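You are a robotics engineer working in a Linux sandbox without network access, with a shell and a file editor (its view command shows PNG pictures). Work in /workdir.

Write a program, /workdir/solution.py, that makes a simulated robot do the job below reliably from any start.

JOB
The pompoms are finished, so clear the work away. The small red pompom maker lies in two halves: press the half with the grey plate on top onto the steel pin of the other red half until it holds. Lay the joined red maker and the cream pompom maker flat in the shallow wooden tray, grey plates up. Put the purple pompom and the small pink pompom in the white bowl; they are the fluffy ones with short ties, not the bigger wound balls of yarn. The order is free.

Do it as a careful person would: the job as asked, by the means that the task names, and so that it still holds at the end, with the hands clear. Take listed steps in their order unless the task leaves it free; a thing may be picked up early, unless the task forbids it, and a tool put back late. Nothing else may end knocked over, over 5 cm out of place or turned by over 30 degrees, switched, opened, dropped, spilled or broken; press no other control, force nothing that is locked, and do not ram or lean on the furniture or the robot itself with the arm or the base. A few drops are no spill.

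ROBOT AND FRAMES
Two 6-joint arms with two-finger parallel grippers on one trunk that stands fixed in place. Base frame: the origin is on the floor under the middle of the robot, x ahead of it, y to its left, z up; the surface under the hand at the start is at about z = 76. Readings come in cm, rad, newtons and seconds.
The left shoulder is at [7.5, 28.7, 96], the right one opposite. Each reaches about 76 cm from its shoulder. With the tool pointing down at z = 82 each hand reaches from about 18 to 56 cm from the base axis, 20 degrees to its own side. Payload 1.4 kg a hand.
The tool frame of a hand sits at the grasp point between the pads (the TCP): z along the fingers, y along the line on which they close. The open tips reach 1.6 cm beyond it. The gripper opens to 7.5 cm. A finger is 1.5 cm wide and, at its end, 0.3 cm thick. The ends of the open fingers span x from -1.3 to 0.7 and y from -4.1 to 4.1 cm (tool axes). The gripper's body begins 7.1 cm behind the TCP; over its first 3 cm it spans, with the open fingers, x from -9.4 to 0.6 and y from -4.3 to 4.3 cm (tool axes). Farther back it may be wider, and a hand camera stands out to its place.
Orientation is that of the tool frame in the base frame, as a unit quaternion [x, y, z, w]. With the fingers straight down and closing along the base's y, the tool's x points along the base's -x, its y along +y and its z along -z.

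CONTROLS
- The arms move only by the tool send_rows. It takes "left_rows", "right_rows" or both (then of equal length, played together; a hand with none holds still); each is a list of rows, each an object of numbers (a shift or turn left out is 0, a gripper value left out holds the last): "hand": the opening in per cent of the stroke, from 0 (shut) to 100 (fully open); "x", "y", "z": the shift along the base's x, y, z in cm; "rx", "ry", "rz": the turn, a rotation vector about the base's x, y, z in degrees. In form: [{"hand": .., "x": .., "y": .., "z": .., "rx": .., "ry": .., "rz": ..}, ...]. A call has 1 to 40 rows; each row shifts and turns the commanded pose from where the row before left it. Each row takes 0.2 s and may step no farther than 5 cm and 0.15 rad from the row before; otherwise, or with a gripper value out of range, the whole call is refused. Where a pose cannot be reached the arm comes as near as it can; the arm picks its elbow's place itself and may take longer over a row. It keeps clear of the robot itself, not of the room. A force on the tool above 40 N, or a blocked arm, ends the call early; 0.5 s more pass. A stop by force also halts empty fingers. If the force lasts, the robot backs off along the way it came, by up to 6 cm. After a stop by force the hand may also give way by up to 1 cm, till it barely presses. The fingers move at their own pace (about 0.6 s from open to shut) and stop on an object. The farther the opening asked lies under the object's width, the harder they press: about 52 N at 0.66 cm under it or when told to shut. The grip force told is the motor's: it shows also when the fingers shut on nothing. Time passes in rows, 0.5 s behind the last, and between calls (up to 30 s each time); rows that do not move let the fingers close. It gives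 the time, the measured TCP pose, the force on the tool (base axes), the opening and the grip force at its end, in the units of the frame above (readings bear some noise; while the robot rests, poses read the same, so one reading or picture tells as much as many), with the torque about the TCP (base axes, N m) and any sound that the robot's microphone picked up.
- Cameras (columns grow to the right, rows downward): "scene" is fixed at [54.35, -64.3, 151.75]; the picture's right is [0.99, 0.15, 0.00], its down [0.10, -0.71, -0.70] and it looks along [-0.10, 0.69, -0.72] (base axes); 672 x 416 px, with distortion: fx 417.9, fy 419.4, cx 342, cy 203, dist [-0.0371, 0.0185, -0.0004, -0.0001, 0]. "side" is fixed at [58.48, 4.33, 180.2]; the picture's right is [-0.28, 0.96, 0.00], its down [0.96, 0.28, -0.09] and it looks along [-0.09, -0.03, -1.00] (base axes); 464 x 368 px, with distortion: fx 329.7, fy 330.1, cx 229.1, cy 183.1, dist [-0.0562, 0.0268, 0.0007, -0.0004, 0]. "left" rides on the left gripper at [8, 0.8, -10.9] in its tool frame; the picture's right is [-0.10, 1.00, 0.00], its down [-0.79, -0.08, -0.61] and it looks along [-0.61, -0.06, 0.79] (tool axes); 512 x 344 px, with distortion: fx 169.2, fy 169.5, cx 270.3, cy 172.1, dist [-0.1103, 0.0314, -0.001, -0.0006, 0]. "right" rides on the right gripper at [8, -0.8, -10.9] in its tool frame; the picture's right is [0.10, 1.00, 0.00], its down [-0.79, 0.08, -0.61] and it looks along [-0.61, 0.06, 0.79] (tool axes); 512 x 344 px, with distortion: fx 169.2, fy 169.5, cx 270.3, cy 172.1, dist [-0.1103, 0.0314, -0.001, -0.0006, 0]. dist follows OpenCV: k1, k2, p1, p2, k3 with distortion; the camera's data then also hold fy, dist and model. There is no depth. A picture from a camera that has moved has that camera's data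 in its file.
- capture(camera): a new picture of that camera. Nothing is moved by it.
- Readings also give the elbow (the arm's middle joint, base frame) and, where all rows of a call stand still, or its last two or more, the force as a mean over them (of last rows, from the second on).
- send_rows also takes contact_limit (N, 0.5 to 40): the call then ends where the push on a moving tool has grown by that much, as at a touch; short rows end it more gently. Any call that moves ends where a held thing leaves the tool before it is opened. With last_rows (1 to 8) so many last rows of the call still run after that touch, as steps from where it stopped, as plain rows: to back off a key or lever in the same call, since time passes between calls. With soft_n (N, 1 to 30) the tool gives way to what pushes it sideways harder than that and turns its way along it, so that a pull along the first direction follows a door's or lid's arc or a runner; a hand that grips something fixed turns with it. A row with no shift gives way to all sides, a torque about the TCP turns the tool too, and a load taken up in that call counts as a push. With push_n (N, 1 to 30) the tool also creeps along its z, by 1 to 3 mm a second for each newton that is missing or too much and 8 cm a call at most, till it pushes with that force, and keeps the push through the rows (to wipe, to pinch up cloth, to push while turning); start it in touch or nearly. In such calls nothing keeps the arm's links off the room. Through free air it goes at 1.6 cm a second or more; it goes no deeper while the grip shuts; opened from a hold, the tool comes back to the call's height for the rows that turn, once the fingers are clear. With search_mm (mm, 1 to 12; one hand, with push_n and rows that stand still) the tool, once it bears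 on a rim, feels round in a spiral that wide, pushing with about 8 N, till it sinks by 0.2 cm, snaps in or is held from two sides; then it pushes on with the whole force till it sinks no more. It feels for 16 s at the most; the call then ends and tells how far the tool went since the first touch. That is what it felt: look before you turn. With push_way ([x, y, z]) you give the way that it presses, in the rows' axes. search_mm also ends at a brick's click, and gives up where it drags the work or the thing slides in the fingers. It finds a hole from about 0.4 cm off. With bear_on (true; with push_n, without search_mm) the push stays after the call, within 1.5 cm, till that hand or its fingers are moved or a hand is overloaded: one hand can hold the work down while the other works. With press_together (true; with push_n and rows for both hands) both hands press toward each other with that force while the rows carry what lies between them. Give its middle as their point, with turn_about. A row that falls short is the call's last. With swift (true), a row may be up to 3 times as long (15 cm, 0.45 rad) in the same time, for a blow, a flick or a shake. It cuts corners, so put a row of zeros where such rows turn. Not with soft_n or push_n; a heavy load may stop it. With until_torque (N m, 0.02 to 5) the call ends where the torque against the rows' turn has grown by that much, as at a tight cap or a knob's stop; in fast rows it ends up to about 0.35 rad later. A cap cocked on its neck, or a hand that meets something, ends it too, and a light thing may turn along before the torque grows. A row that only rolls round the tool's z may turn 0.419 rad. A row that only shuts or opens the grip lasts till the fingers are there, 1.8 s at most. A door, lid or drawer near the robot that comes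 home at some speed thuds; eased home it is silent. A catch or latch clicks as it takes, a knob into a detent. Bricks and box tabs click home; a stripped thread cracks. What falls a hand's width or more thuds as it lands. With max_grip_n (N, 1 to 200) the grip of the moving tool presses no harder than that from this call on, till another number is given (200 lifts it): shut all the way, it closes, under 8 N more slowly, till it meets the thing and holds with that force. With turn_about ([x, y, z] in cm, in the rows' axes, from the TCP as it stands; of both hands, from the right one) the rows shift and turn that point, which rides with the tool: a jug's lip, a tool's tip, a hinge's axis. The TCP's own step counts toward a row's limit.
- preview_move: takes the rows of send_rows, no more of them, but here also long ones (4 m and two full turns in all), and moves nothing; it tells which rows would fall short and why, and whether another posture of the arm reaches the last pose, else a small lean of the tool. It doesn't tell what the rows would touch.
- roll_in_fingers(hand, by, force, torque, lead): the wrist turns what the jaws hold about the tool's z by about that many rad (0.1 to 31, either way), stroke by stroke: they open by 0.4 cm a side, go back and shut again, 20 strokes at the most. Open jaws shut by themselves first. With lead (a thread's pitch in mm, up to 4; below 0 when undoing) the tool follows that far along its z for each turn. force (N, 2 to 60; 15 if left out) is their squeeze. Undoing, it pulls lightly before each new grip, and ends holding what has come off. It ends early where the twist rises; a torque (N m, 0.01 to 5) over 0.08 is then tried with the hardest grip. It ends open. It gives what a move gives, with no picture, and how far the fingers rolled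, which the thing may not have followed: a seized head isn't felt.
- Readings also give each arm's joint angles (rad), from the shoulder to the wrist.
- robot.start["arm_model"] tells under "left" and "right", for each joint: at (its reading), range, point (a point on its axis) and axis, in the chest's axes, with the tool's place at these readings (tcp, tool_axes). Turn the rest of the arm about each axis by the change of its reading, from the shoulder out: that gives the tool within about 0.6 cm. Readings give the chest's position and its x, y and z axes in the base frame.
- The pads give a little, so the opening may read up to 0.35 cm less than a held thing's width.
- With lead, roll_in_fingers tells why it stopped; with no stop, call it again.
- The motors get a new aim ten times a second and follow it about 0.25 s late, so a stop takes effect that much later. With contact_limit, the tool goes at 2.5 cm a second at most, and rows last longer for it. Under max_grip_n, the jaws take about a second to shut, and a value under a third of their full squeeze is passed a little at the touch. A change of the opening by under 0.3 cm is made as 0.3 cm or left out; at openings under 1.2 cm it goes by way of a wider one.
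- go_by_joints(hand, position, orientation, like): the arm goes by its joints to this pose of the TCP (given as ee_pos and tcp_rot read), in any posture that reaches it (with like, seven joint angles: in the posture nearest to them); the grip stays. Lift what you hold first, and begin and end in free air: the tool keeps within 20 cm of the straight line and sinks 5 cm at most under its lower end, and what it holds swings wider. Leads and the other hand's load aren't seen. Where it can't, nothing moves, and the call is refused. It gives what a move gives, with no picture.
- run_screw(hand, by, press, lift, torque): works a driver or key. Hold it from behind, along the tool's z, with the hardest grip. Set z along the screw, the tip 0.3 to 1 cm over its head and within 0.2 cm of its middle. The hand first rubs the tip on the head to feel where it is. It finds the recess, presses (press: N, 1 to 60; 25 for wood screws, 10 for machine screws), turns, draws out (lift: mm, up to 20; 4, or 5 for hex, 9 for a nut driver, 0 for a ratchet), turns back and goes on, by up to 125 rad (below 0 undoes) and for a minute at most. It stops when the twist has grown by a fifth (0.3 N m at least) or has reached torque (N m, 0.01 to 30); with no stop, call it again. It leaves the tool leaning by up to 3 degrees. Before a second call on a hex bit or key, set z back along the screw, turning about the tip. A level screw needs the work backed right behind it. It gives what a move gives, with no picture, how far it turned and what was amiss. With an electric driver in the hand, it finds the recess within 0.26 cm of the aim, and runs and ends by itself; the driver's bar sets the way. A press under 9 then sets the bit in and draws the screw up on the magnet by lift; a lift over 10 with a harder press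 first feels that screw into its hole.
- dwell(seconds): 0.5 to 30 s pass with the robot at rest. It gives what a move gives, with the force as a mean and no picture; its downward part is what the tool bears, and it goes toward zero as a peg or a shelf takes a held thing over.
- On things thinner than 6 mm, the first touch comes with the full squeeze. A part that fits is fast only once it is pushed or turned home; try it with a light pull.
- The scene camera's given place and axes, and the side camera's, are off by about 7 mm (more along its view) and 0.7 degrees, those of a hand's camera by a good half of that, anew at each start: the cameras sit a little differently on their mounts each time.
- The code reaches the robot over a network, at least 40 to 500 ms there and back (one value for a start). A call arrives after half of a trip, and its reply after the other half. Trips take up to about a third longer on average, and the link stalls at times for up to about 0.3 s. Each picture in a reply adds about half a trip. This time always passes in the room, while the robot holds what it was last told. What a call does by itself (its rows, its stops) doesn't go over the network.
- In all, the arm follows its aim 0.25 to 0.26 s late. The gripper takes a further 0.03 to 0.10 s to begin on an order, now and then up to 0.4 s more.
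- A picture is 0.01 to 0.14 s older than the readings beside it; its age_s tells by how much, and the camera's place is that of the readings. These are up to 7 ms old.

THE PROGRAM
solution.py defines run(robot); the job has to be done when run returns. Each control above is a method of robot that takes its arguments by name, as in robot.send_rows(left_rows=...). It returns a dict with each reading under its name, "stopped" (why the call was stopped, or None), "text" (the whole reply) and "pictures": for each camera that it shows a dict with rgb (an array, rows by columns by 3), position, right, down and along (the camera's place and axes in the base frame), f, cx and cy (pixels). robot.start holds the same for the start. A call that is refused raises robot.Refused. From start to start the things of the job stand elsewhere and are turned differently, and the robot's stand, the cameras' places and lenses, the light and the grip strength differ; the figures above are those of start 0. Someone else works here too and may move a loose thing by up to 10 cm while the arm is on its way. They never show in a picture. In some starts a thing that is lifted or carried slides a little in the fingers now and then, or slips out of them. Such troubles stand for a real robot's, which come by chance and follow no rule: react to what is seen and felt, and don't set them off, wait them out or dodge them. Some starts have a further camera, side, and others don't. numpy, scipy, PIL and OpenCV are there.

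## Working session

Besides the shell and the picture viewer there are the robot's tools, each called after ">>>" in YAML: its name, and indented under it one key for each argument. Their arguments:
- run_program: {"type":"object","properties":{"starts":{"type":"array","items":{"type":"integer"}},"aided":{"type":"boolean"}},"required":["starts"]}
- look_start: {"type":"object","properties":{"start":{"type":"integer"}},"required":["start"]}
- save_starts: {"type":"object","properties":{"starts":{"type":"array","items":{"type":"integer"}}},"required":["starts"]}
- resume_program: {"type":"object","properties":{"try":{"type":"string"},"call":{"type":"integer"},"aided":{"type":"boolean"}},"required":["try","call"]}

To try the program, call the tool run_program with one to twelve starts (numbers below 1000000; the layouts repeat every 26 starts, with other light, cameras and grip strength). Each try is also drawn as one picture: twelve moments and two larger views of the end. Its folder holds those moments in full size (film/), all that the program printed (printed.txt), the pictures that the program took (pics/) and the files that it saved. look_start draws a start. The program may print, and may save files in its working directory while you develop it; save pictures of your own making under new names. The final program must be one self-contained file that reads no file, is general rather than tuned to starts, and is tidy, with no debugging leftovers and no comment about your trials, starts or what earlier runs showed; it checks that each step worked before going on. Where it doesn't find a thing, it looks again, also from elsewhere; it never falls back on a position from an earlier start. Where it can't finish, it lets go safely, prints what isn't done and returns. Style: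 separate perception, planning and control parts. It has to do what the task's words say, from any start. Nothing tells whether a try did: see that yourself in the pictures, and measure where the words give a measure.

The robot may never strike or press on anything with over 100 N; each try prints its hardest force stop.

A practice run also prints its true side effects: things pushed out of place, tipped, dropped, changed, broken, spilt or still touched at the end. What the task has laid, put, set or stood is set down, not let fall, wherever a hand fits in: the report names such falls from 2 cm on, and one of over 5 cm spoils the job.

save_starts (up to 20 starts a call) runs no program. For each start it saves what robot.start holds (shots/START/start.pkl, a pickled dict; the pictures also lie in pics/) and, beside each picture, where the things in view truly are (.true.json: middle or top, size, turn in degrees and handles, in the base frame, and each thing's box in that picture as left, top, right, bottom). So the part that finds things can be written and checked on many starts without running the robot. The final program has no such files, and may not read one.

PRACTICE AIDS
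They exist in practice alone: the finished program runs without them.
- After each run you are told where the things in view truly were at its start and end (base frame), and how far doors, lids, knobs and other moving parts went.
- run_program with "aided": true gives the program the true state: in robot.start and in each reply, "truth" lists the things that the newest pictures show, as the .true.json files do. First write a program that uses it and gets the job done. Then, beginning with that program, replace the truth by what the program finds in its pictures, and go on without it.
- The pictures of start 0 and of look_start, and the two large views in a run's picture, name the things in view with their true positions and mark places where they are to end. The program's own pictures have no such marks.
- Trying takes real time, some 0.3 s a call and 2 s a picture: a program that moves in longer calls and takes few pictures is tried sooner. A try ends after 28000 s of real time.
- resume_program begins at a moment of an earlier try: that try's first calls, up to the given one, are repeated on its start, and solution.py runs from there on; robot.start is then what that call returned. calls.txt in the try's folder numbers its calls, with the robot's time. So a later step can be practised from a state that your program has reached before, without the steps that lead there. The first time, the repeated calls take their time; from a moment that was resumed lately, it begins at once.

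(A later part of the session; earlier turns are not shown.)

View /workdir/v/s.png

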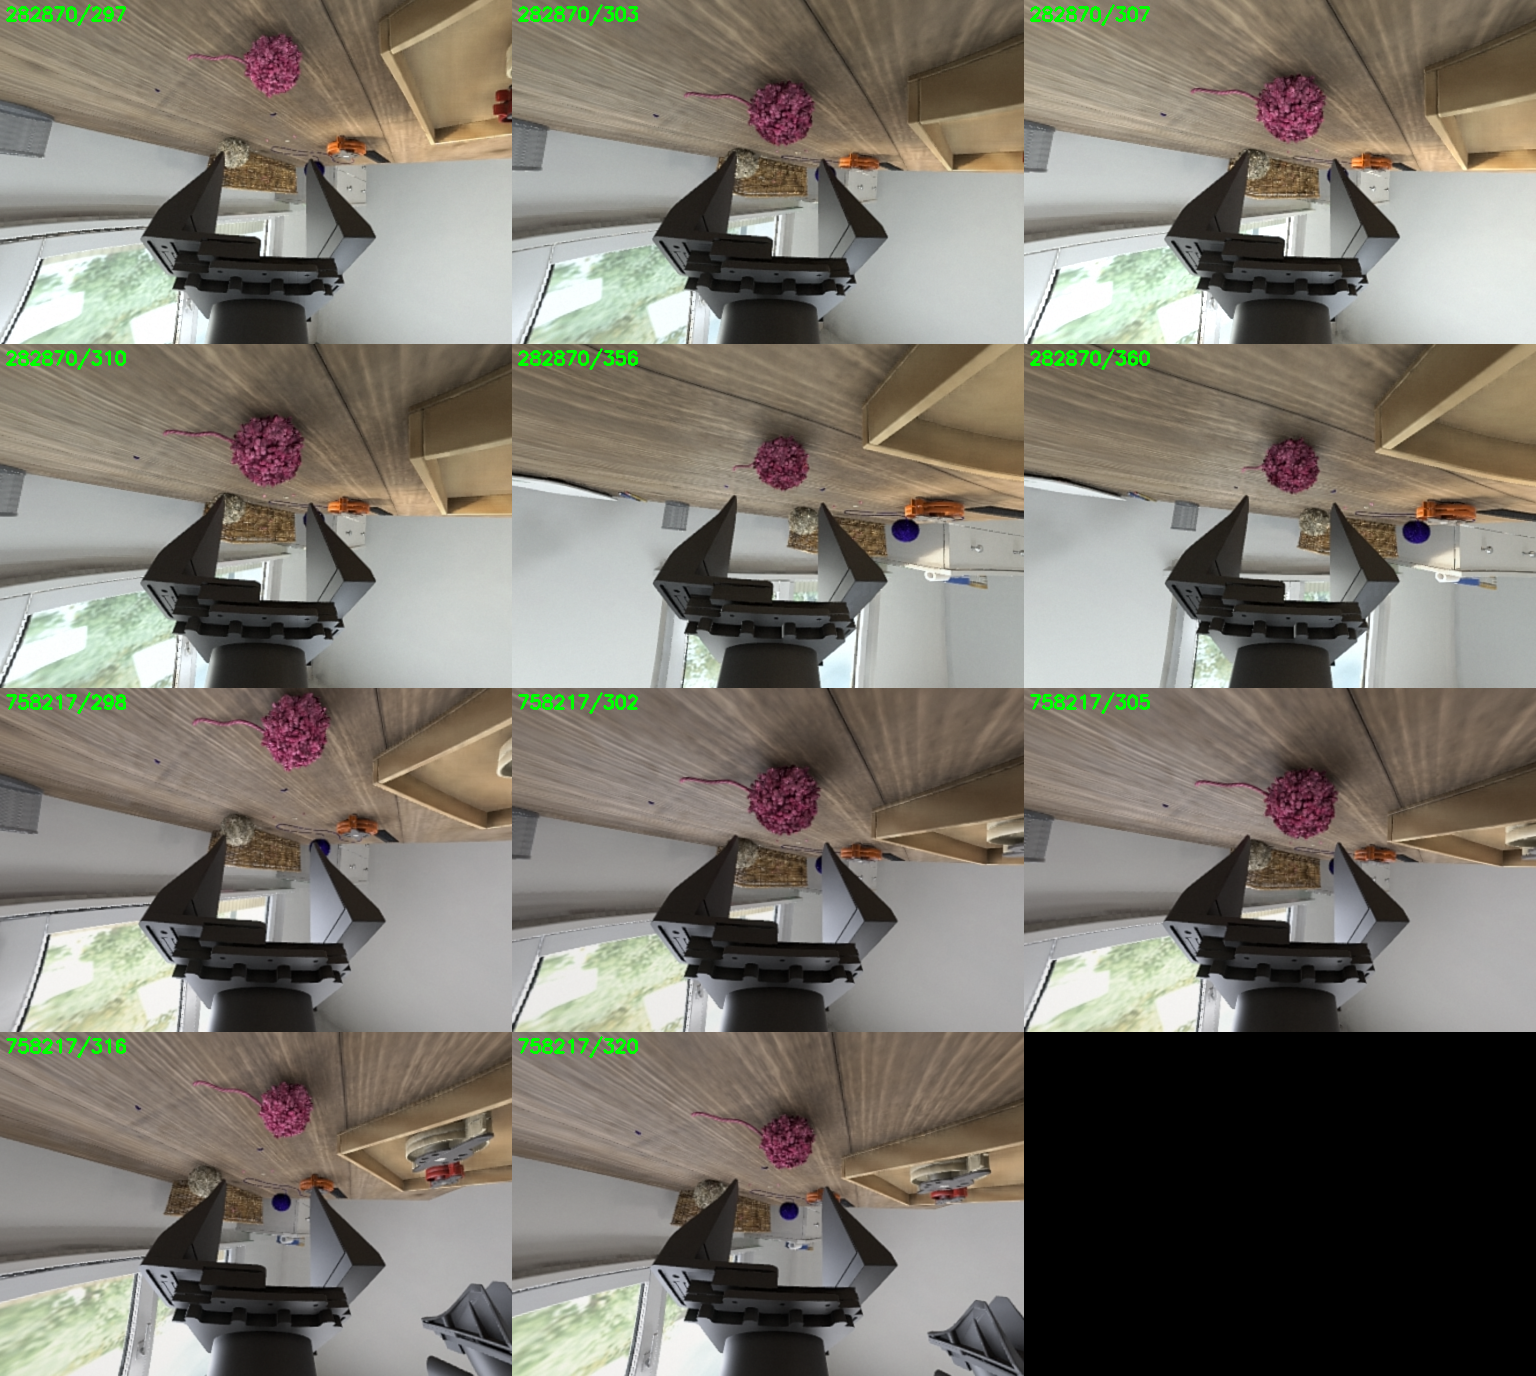

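```bash
cd /workdir && cmp solution.py dev/final_032.py && wc -l solution.py && ls dev dev/src && grep -n "def find_near" -A70 solution.py | head -150
```

```text
1997 solution.py
dev:
base.py
build.sh
cam.py
e1.py
e2.py
e3.py
e4.py
e5.py
ed.py
eng0.py
f1.py
f2.py
far.py
faults.py
final_029.py
final_032.py
fing.py
lib.py
mont.py
names.py
nopress.py
oldlib.py
scan.py
shape.pkl
shape.py
show.py
t1.py
t10.py
t11.py
t12.py
t13.py
t14.py
t15.py
t16.py
t17.py
t18.py
t19.py
t2.py
t20.py
t21.py
t22.py
t23.py
t24.py
t25.py
t26.py
t27.py
t28.py
t29.py
t3.py
t30.py
t31.py
t32.py
t33.py
t34.py
t35.py
t36.py
t37.py
t38.py
t39.py
t4.py
t40.py
t41.py
t42.py
t43.py
t44.py
t45.py
t46.py
t47.py
t48.py
t5.py
t50.py
t51.py
t52.py
t53.py
t54.py
t55.py
t6.py
t7.py
t8.py
t9.py
trace.py
util.py
zoom.pyls: cannot access 'dev/src': No such file or directory
```

```bash
cd /workdir && for s in 282870 758217; do echo == $s; cat runs/032_start$s/printed.txt | tail -20; ls runs/032_start$s/pics | tail -50 | tr '\n' ' '; done
```

```text
== 282870
Looking again: the fingers have missed the pink pompom.
Done: both makers lie in the tray and both pompoms in the bowl.
229_scene.json 229_scene.png 230_side.json 230_side.png 234_right.json 234_right.png 237_right.json 237_right.png 264_right.json 264_right.png 267_right.json 267_right.png 290_right.json 290_right.png 292_scene.json 292_scene.png 293_side.json 293_side.png 297_right.json 297_right.png 303_right.json 303_right.png 307_right.json 307_right.png 310_right.json 310_right.png 348_scene.json 348_scene.png 349_side.json 349_side.png 353_right.json 353_right.png 356_right.json 356_right.png 360_right.json 360_right.png 381_right.json 381_right.png 383_right.json 383_right.png 404_right.json 404_right.png 406_scene.json 406_scene.png 407_side.json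 407_side.png 409_left.json 409_left.png 412_right.json 412_right.png == 758217
Looking again: the pink pompom has moved.
Done: both makers lie in the tray and both pompoms in the bowl.
228_left.json 228_left.png 230_scene.json 230_scene.png 231_side.json 231_side.png 235_right.json 235_right.png 238_right.json 238_right.png 241_right.json 241_right.png 266_right.json 266_right.png 269_right.json 269_right.png 291_right.json 291_right.png 293_scene.json 293_scene.png 294_side.json 294_side.png 298_right.json 298_right.png 302_right.json 302_right.png 305_right.json 305_right.png 312_scene.json 312_scene.png 313_side.json 313_side.png 316_right.json 316_right.png 320_right.json 320_right.png 342_right.json 342_right.png 344_right.json 344_right.png 364_right.json 364_right.png 366_scene.json 366_scene.png 367_side.json 367_side.png 369_left.json 369_left.png 372_right.json 372_right.png 
```

```bash
cd /workdir && ls . src 2>/dev/null | head -60; cat dev/build.sh; grep -n "^def \|^class \|    def " solution.py
```

```text
.:
dev
pics
runs
shots
solution.py
src
start0
truth.py
v

src:
a_geometry.py
b_shapes.py
c_perception.py
d_planning.py
e_control.py
f_job.py
#!/bin/bash
# build.sh [extra files]: solution.py = sources + extras
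cd /workdir
cat src/[a-z]_*.py > dev/lib.py
cat dev/lib.py "$@" > solution.py
22:def rotation(vector):
26:def rotation_vector(matrix):
30:def wrap(angle, period=2 * np.pi):
34:def length(vector):
38:def heading(vector):
42:def along(angle):
46:def uprighting(normal):
53:class Pose:
58:    def flat(x, y, z, yaw=0.0):
61:    def __call__(self, points):
64:    def __matmul__(self, other):
67:    def inverse(self):
70:    def shifted(self, step):
73:    def turned(self, matrix, about=None):
78:    def normal(self):
82:    def yaw(self):
86:    def tilt(self):
90:def apart(one, other):
117:class Piece:
124:    def moved(self, pose):
129:class Strips:
138:def circle(radius, z, x=0.0, y=0.0, count=24):
143:def lathe(profile, x=0.0, count=24):
147:def prism(corners, *heights):
151:def rectangle(half_x, half_y):
155:def both_ends(points):
159:def ball(radius, centre_z):
165:class MakerSize:
182:def arch_solids(size):
192:def lower_half(size, edge):
196:def upper_half(size, edge, plate_on_arch, lift=0.0):
208:def pin_half():
213:def whole_maker(size, edge, plate_on_arch):
217:def tray_strips():
235:class Kind:
253:    def middle(self):
257:def pompom(colour, radius, centre_z, edge):
295:def finger_solids(opening, sections=FINGER_SECTIONS):
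303:def hand_solids(opening):
312:def camera_pose(picture):
317:class View:
320:    def __init__(self, picture, camera, tool=None, opening=FULL_OPENING, wood=None, tilt_doubt=0.005):
337:    def level(self, turn):
342:    def _wood_colour(self, known):
357:    def project(self, points):
367:    def rays(self, pixels):
372:    def on_plane(self, pixels, z):
376:    def scale(self, point):
380:    def shows(self, pixels):
385:    def sample(self, pixels):
391:def ramp(value, zero, one):
395:def colour_share(channels, colour):
416:class Hull:
419:    def __init__(self, view, points):
429:    def distance(self, pixels):
432:    def samples(self, spacing):
442:class Outline:
451:def trace_pieces(view, pieces, pose, spacing):
474:def trace_strips(view, strips, pose):
488:def trace(view, shape, pose, hidden_by=(), spacing=1.5):
497:def find_edges(view, outline, reach, blur):
511:class Match:
520:def fit_outline(view, shape, pose, prior, reaches, hidden_by=(), roughness=0.12):
532:        def errors(step, base):
554:def find_mount(picture, tool, opening):
562:def near_prior(expected, turn, shift):
567:def align_roughly(view, kind, pose, span, yaws, hidden_by=()):
589:def resting_prior(view, start):
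597:class Sighting:
605:def best_of(sightings):
609:def share_at(view, pixels, colour, hidden_by=(), unseen=1.0):
616:def colour_fit(view, kind, pose, hidden_by=()):
622:def confinement(view, kind, pose, hidden_by=()):
630:def match_resting(view, kind, guess, yaws, hidden_by=(), wary=False):
657:class TopView:
662:    def __init__(self, view, height):
670:    def mean_in_ring(self, values, inner, outer):
678:    def peaks(self, response, least, apart, count):
686:def blob_guesses(view, kind):
695:def ball_guesses(view, kind):
710:def tray_guesses(view):
732:def search(view, kind, hidden_by=()):
742:def refind(view, kind, expected, hidden_by=()):
748:def find_near(view, kind, expected, hidden_by=()):
763:def most_likely(views, kind, weight, least):
767:    def backing(pose):
771:    def worth(pose):
774:    def slant(pair):
785:def bareness(views):
792:def cover(view, kind, pose):
797:def find_in_bowl(view, kind, bowl):
812:def find_hold(view, kind, hold):
827:def find_beneath(view, pin, plate):
833:def is_left_behind(view, pin, maker):
839:def is_half_only(kind, pose, floor):
844:def is_stacked(world):
848:def without(world, *kinds):
852:class Scene:
855:    def __init__(self, bases):
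867:    def loose(self):
870:    def contents(self, home):
873:    def place(self, kind, pose):
880:    def merge_halves(self, pose, joined):
890:    def part_halves(self, pose):
897:    def doubt(self, kind):
900:    def credit(self, kind, pose):
909:    def camera_error(self, name):
912:    def survey(self, pictures):
927:    def has_moved(self, kind, pose, distance):
933:    def discover(self, view, kind):
940:    def correct(self, kind, pose):
950:    def sight(self, view, kind, hidden_by=()):
954:    def sight_neighbours(self, view, known, hidden_by):
964:    def seems_home(self, kind):
970:    def take_stock(self, view, kind):
1000:def tool_rotation(azimuth, lean):
1005:def stack(poses):
1009:class Reach:
1016:    def __init__(self, start, side):
1033:    def level_axes(self, point):
1038:    def skew(self, point):
1043:    def _angles(self, rots, places):
1058:    def slack(self, rots, places):
1063:    def confine(self, aim):
1072:    def distance(self, point):
1075:    def sag(self, point):
1079:    def stiffness(self, point):
1083:    def pose(self, radius, bearing, z, lean):
1087:def gap(kind, pose, points):
1104:def clearance(rots, places, points, obstacles):
1111:def height_over_table(rots, places, points):
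1115:def hand_points(opening):
1127:def camera_points():
1132:def body_points(kind):
1139:def loose_opening(kind):
1144:def shortage(value, wanted):
1148:def posture_costs(reach, tools, opening, obstacles, lean_weight=3.0, tight=0.8):
1161:def pressing_costs(reach, tools, opening, obstacles):
1167:def make_hold(kind, azimuth, lean, shortfall=0.0):
1176:def possible_holds(kind):
1187:class Berths:
1194:def free_berths(world, kind, host, poses, costs, wanted, least):
1201:def tray_berths(world, kind):
1209:def rest_height(world, kind, point):
1223:def bowl_berths(world, kind):
1235:def pin_berths(world):
1240:def table_berths(world, kind, taker, bareness):
1255:class Placement:
1261:def plan_placement(reach, world, kind, hold, berths, near=None):
1283:def differences(tools, other):
1289:def change_costs(tools, near, shunned=()):
1301:def sight_costs(tools, point, obstacles):
1310:class Transfer:
1318:def plan_transfer(reaches, world, kind, berths, near, shunned):
1337:class Errand:
1343:    def berths(self, world):
1350:    def plan(self, reaches, world, shunned=(), near=None):
1355:class Press:
1359:    def plan(self, reaches, world, shunned=(), near=None):
1372:def choose_errand(reaches, world, kind, bareness, shunned):
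1388:def choose_onward(reaches, side, world, kind, hold, bareness):
1396:def plan_look(reaches, world, point):
1408:def swing_path(reach, start, goal):
1426:def plan_route(reach, start, goal, points, obstacles, margin):
1444:class Setback(Exception):
1448:class OutOfReach(Setback):
1452:def steps_between(start, goal, stride):
1458:def row_between(start, goal):
1463:class Arm:
1469:    def __init__(self, robot, side):
1483:    def pose(self):
1488:    def command(self):
1492:    def lag(self):
1496:    def push(self):
1501:    def opening(self):
1505:    def force(self):
1509:    def load_pose(self):
1513:    def forward(self):
1517:    def grips(self, kind):
1521:    def picture(self):
1524:    def look(self):
1529:    def level(self, turn):
1534:    def send(self, rows, **options):
1547:    def aim_anew(self):
1556:    def follow(self, poses, stride):
1565:    def nudge(self, shift, turn=(0.0, 0.0, 0.0)):
1568:    def relax(self):
1572:    def miss(self, target):
1575:    def approach(self, target, tolerance=0.25, leeway=0.35):
1587:    def rise(self, height):
1593:    def lower(self, target, step=0.3):
1606:    def press_down(self, most):
1617:    def travel(self, goal, world):
1626:    def park(self, world):
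1633:    def open(self, width=FULL_OPENING):
1638:    def shut(self, force):
1649:def is_near(pose, other):
1653:class Job:
1654:    def __init__(self, robot):
1664:    def use(self, side):
1673:    def survey(self, needed):
1681:    def visit(self, place):
1687:    def seek(self, kind):
1701:    def watch(self, arm):
1712:    def sight(self, arm, kind):
1728:    def inspect(self, arm, kind):
1740:    def check(self, *kinds):
1752:    def hover_over(self, errand):
1769:    def close_in(self, errand):
1785:    def take(self, errand):
1798:    def carry(self, arm, errand):
1818:    def let_go(self, arm):
1826:    def put(self, arm, errand):
1845:    def measure_join(self, arm, aim=(0.0, 0.0)):
1853:    def over_pin(self, arm, aim, height):
1859:    def thread(self, arm):
1876:    def join(self, arm, errand):
1896:    def press_home(self):
1911:    def choose(self, kind):
1920:    def advance(self, kind):
1936:    def recover(self, arm):
1954:    def attempt(self, step, *arguments):
1965:    def review(self):
1972:    def open_tasks(self):
1975:    def work(self):
1984:    def report(self):
1994:def run(robot):
```

```bash
cd /workdir && sed -n 230,262p solution.py && sed -n 560,830p solution.py
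```

```text
                rows += [(one, other, run, facing, edge), (other, one, run, facing, edge)]
    return Strips(*(np.array(column, float) for column in zip(*rows)))


@dataclass(frozen=True, eq=False)
class Kind:
    """A sort of thing. Swatches pair a colour with points that show it; confined colours end at its outline.

    It is gripped at grip_height, grip_depth behind the fingertips. A close look has to match it by least_score.
    """
    name: str
    form: str
    shape: object
    swatches: list
    radius: float
    height: float
    half_length: float = 0.0
    grip_height: float = 0.0
    grip_depth: float = 0.0
    confined: tuple = ()
    least_score: float = 0.45

    @property
    def middle(self):
        return self.grip_height * UP


def pompom(colour, radius, centre_z, edge):
    return Kind(f"{colour} pompom", "pompom", [Piece(ball(radius, centre_z), 0, edge)],
                [(colour, circle(radius / 2, centre_z))], radius, centre_z + radius,
                grip_height=centre_z, grip_depth=1.6, confined=(colour,), least_score=0.3)




def near_prior(expected, turn, shift):
    return lambda pose: np.r_[rotation_vector(expected.rot.T @ pose.rot) / turn,
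                              expected.rot.T @ (pose.pos - expected.pos) / shift]


def align_roughly(view, kind, pose, span, yaws, hidden_by=()):
    """Try shifts of up to span (cm) at each yaw, and give the pose whose outline has the most contrast."""
    middle = pose.pos + kind.height / 2 * UP
    scale = view.scale(middle)
    step = max(1.0, 0.17 * scale)
    count = int(min(span * scale / step, 9)) + 1
    shifts = step * np.mgrid[-count:count + 1, -count:count + 1].reshape(2, -1).T
    best_contrast, best = -np.inf, pose
    for yaw in yaws:
        turned = Pose.flat(*pose.pos, yaw)
        outline = trace(view, kind.shape, turned, hidden_by, spacing=2 * step)
        if len(outline.points) < 8:
            continue
        pixels = outline.pixels + shifts[:, None]
        across = view.sample(pixels - step * outline.normals) - view.sample(pixels + step * outline.normals)
        contrast = np.einsum("snc,nc->sn", across, outline.edges).clip(-0.5, 2.0).mean(axis=1)
        if contrast.max() > best_contrast:
            place = view.on_plane(view.project(middle) + shifts[contrast.argmax()], middle[2])
            best_contrast, best = contrast.max(), turned.shifted(place - middle)
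    return best


def resting_prior(view, start):
    """A thing rests on the table, as far as the camera's place is known. A hand's camera errs about the fingertips."""
    foot, doubt = (start.pos, 0.2) if view.tool is None else (np.r_[view.tool.pos[:2], TABLE_Z + 0.3], 0.5)
    return lambda pose: np.r_[pose.normal[:2] / view.tilt_doubt, pose.normal @ (pose.pos - foot) / doubt,
                              wrap(pose.yaw - start.yaw) / 0.5, (pose.pos - start.pos) / 3.0]


@dataclass
class Sighting:
    """A thing found in a picture. The turn about the fingertips, which set it upright, is a hand's error of tilt."""
    pose: Pose
    score: float
    seen_share: float
    turn: np.ndarray


def best_of(sightings):
    return max(sightings, key=lambda sighting: sighting.score)


def share_at(view, pixels, colour, hidden_by=(), unseen=1.0):
    seen = view.shows(pixels)
    for hull in hidden_by:
        seen &= hull.distance(pixels) > 1
    return colour_share(view.sample(pixels[seen]), colour).mean() if seen.any() else unseen


def colour_fit(view, kind, pose, hidden_by=()):
    """Whether the thing's colours are where they belong."""
    return np.prod([ramp(share_at(view, view.project(pose(points)), colour, hidden_by), 0.15, 0.55)
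                    for colour, points in kind.swatches])


def confinement(view, kind, pose, hidden_by=()):
    """Whether the thing's colours end where it ends, unlike those of a bigger thing."""
    outline = trace(view, kind.shape, pose, hidden_by)
    beyond = outline.pixels + outline.normals * (0.4 * view.scale(pose.pos) + 0.8)
    return np.prod([ramp(share_at(view, beyond, colour, [*hidden_by, *cover(view, kind, pose)], 0.0), 0.6, 0.2)
                    for colour in kind.confined])


def match_resting(view, kind, guess, yaws, hidden_by=(), wary=False):
    """The thing at about the guessed place. A wary match also rules out bigger things of the same colours."""
    fills_picture = kind in (TRAY, BOWL) and view.tool is not None
    if fills_picture:
        start, reaches = guess, (30, 24, 18, 12, 8, 5, 3, 2)
    else:
        start = align_roughly(view, kind, guess, 1.5, yaws, hidden_by)
        wide = np.clip(0.55 * view.scale(start.pos), 2.5, 8.0)
        reaches = (wide, 0.75 * wide + 0.5, 0.4 * wide + 1.2, 2.0, 2.0)
    roughness = 0.3 if kind.form == "pompom" else 0.12
    match = fit_outline(view, kind.shape, start, resting_prior(view, start), reaches, hidden_by, roughness)
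    raw = match.pose
    turn = uprighting(raw.normal)
    level = raw.turned(turn, None if view.tool is None else view.tool.pos)
    plausible = ramp(raw.tilt, 0.3, 0.18) * np.interp(level.pos[2] - TABLE_Z, [-3.3, -2.3, 2.8, 3.8], [0, 1, 1, 0])
    seen_enough = ramp(match.seen_share, *((0.3, 0.9) if view.tool is None else (0.12, 0.35)))
    score = match.score * colour_fit(view, kind, raw, hidden_by) * seen_enough * plausible
    if wary:
        score *= confinement(view, kind, raw, hidden_by)
    if fills_picture:
        score *= np.interp(match.weakest, [0.0, 0.35], [0.4, 1.0])
    if fills_picture and kind is TRAY:
        score *= np.interp(match.at_ends, [0.0, 0.55], [0.5, 1.0])
    yaw = 0.0 if kind.half_length == 0 else guess.yaw + wrap(level.yaw - guess.yaw, np.pi)
    return Sighting(Pose.flat(*level.pos, yaw), float(score), match.seen_share, turn)


class TopView:
    """A picture laid out flat, at some height over the part of the table that the arms can reach."""
    STEP = 0.3
    GRID = np.moveaxis(np.mgrid[12:84:STEP, -62:62:STEP], 0, -1)

    def __init__(self, view, height):
        self.points = np.dstack([self.GRID, np.full(self.GRID.shape[:2], TABLE_Z + height)])
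        pixels = view.project(self.points)
        sight = self.points - view.camera.pos
        fine_enough = length(sight) < view.lens[0, 0] / 2.2
        self.seen = (view.shows(pixels) & (sight @ view.camera.normal > 1) & fine_enough).astype(np.float32)
        self.channels = view.sample(pixels)

    def mean_in_ring(self, values, inner, outer):
        half = int(outer / self.STEP) + 1
        distance = self.STEP * length(np.moveaxis(np.mgrid[-half:half + 1, -half:half + 1], 0, -1))
        kernel = ((distance >= inner) & (distance <= outer)).astype(np.float32)
        total = cv2.filter2D((values * self.seen).astype(np.float32), -1, kernel, borderType=cv2.BORDER_CONSTANT)
        seen = cv2.filter2D(self.seen, -1, kernel, borderType=cv2.BORDER_CONSTANT)
        return total / np.maximum(seen, 0.6 * kernel.sum())

    def peaks(self, response, least, apart, count):
        response, found = response.copy(), []
        while len(found) < count and response.max() > least:
            found.append(np.unravel_index(response.argmax(), response.shape))
            response[length(self.GRID - self.GRID[found[-1]]) < apart] = 0
        return found


def blob_guesses(view, kind):
    """Places where a patch of the thing's colour and about its size stands out."""
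    colour, points = ("red", [kind.middle]) if kind in (PLATE_HALF, RED_MAKER) else kind.swatches[0]
    top = TopView(view, points[0][2])
    share = colour_share(top.channels, colour)
    response = top.mean_in_ring(share, 0, kind.radius) - top.mean_in_ring(share, kind.radius + 1.0, kind.radius + 2.5)
    return [Pose.flat(*top.GRID[peak], TABLE_Z) for peak in top.peaks(response, 0.12, kind.radius + 2.0, 5)]


def ball_guesses(view, kind):
    """Places of round patches of a pompom's colour, each as far from the camera as its size tells."""
    patches = (colour_share(cv2.blur(view.channels, (5, 5)), kind.swatches[0][0]) > 0.4).astype(np.uint8) & view.free
    patches = cv2.morphologyEx(patches, cv2.MORPH_OPEN, cv2.getStructuringElement(cv2.MORPH_ELLIPSE, (9, 9)))
    guesses = []
    for contour in cv2.findContours(patches, cv2.RETR_EXTERNAL, cv2.CHAIN_APPROX_NONE)[0]:
        rim = contour[:, 0][view.shows(contour + np.array([[3, 0], [-3, 0], [0, 3], [0, -3]])).all(axis=1)]
        if len(rim) > 30:
            rays = view.rays(rim)
            axis = np.linalg.lstsq(rays, length(rays), rcond=None)[0]
            middle = view.camera.pos + axis * kind.radius / np.sqrt(max(axis @ axis - 1, 1e-4))
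            guesses.append(Pose.flat(*(middle - kind.middle)))
    return [guess for guess in guesses if abs(guess.pos[2] - TABLE_Z) < 5]


def tray_guesses(view):
    """Poses at which the brightness drops outward along all four sides of the tray's rim."""
    top = TopView(view, TRAY.height)
    brightness = cv2.GaussianBlur(np.log(np.abs(top.channels[..., 0]) + 0.15), (0, 0), 1.2)
    slope = np.dstack(np.gradient(brightness)) * cv2.erode(top.seen, np.ones((5, 5)))[..., None]
    yaws, responses = np.arange(0, np.pi, np.radians(3)), []
    half = int(length(TRAY_OUTER) / top.STEP) + 2
    for yaw in yaws:
        corners = Pose.flat(0, 0, 0, yaw)(prism(rectangle(*TRAY_OUTER), 0.0))[:, :2]
        sides = []
        for a, b in zip(corners, np.roll(corners, -1, axis=0)):
            kernel = np.zeros((2 * half + 1, 2 * half + 1), np.float32)
            cv2.line(kernel, *(tuple(int(v) for v in (half + end[::-1] / top.STEP).round()) for end in (a, b)), 1.0)
            inward = -(a + b) / length(a + b)
            rise = (slope @ inward / 0.04).clip(0, 1).astype(np.float32)
            sides.append(cv2.filter2D(rise, -1, kernel / kernel.sum(), borderType=cv2.BORDER_CONSTANT))
        responses.append(np.mean(sides, axis=0) - 0.25 * np.std(sides, axis=0))
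    best = np.argmax(responses, axis=0)
    return [Pose.flat(*top.GRID[peak], TABLE_Z, yaws[best[peak]])
            for peak in top.peaks(np.max(responses, axis=0), 0.35, 4.0, 3)]


def search(view, kind, hidden_by=()):
    """All that may be this kind of thing in the picture."""
    if kind is TRAY:
        return [refind(view, kind, guess @ Pose.flat(x, 0, 0), hidden_by)
                for guess in tray_guesses(view) for x in (-3.0, 0.0, 3.0)]
    yaws = np.arange(0, np.pi, np.pi / 15) if kind.form == "maker" else [0.0]
    guesses = blob_guesses(view, kind) + (ball_guesses(view, kind) if kind.form == "pompom" and view.tool else [])
    return [match_resting(view, kind, guess, yaws, hidden_by, wary=True) for guess in guesses]


def refind(view, kind, expected, hidden_by=()):
    """The thing at about its expected pose."""
    turns = np.radians([0, -3, 3, -7, 7, -13, 13]) if kind.half_length else np.zeros(1)
    return match_resting(view, kind, expected, expected.yaw + turns, hidden_by)


def find_near(view, kind, expected, hidden_by=()):
    """The thing in a hand's picture, where it is expected or where it has been moved to; None if it does not show."""
    lifts = (0.0, 0.6, 1.2, -0.6) if kind.form == "maker" else (0.0,)
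    best = best_of(refind(view, kind, expected.shifted(lift * UP), hidden_by) for lift in lifts)
    if best.score < (0.78 if kind in (TRAY, BOWL) else 0.55):
        others = search(view, kind, hidden_by)
        if kind in (TRAY, BOWL):
            others += [refind(view, kind, expected.shifted(distance * along(angle)), hidden_by)
                       for distance in (3.0, 7.5) for angle in np.radians(np.arange(0, 360, 45))]
        best = best_of([best] + [other for other in others if apart(other.pose, expected) < 18])
        if kind.half_length:
            best.pose = Pose.flat(*best.pose.pos, expected.yaw + wrap(best.pose.yaw - expected.yaw, np.pi))
    return best if best.score > kind.least_score else None


def most_likely(views, kind, weight, least):
    """The place that the views agree on best, as the name of the steepest view that shows it well and the pose."""
    found = {name: search(view, kind) for name, view in views.items()}

    def backing(pose):
        return [max([other.score for other in others if apart(other.pose, pose) < 6], default=0.0)
                for others in found.values()]

    def worth(pose):
        return weight(pose) * (max(backing(pose)) + sum(backing(pose))) / 2

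    def slant(pair):
        camera = views[pair[0]].camera
        return apart(camera, pair[1]) / (camera.pos[2] - TABLE_Z)

    best = max((sighting.pose for sightings in found.values() for sighting in sightings), key=worth, default=None)
    if best is None or worth(best) < least:
        return None, None
    return min([(name, sighting.pose) for name, sightings in found.items() for sighting in sightings
                if apart(sighting.pose, best) < 6 and sighting.score > 0.7 * max(backing(best))], key=slant)


def bareness(views):
    """A function that tells how surely the table is bare round a point, from 0 to 1."""
    tops = [TopView(view, 0.0) for view in views]
    bare = np.max([top.mean_in_ring(colour_share(top.channels, "wood"), 0, 5.0) for top in tops], axis=0)
    return lambda point: bare[tuple(((point[:2] - TopView.GRID[0, 0]) / TopView.STEP).round().astype(int))]


def cover(view, kind, pose):
    """The parts of the picture that a thing hides."""
    return [Hull(view, pose(piece.points)) for piece in kind.shape if piece.layer != MARK]


def find_in_bowl(view, kind, bowl):
    """Where the pompom lies in the bowl, by its colour within the rim; None if it does not show there."""
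    step = 0.25
    grid = np.mgrid[-7:7:step, -7:7:step].reshape(2, -1).T
    grid = grid[length(grid) < BOWL_INSIDE[-1, 0] - 0.5]
    pixels = view.project(bowl(np.c_[grid, np.full(len(grid), BOWL.height)]))
    share = colour_share(view.sample(pixels), kind.swatches[0][0]) * view.shows(pixels)
    if share.sum() * step ** 2 < 0.35 * kind.radius ** 2:
        return None
    foot = bowl.pos[2] + BOWL_INSIDE[1, 1]
    offset = (view.on_plane(share @ pixels / share.sum(), foot + kind.grip_height) - bowl.pos)[:2]
    offset *= min(1.0, (6.0 - kind.radius) / (length(offset) + 1e-9))
    return Pose.flat(*(bowl.pos[:2] + offset), foot)


def find_hold(view, kind, hold):
    """A maker's hold as the hand's own picture shows it. A slide counts only where it fits clearly better."""
    expected = view.tool @ hold.inverse()
    best = fit_outline(view, kind.shape, expected, None, ())
    slides = [view.tool.rot @ [x, 0, z] for z in (0, 0.8) for x in (0, 0.7, -0.7)] + [-1.5 * UP]
    for slide, reaches, gain in [(0.0, (3, 2, 2), 0.06)] + [(slide, (7, 5, 3, 2, 2), 0.15) for slide in slides]:
        start = expected.shifted(slide)
        match = fit_outline(view, kind.shape, start, near_prior(start, 0.08, 0.4), reaches)
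        if match.score > max(best.score + gain, 0.45):
            best = match
        if best.score > 0.65:
            break
    return best.pose.inverse() @ view.tool


def find_beneath(view, pin, plate):
    """The pin half, mostly hidden by the plate half that is held above it."""
    return fit_outline(view, PIN_HALF.shape, pin, near_prior(pin, 0.02, 0.4), (8, 6, 4, 3, 2, 2),
                       cover(view, PLATE_HALF, plate))
```

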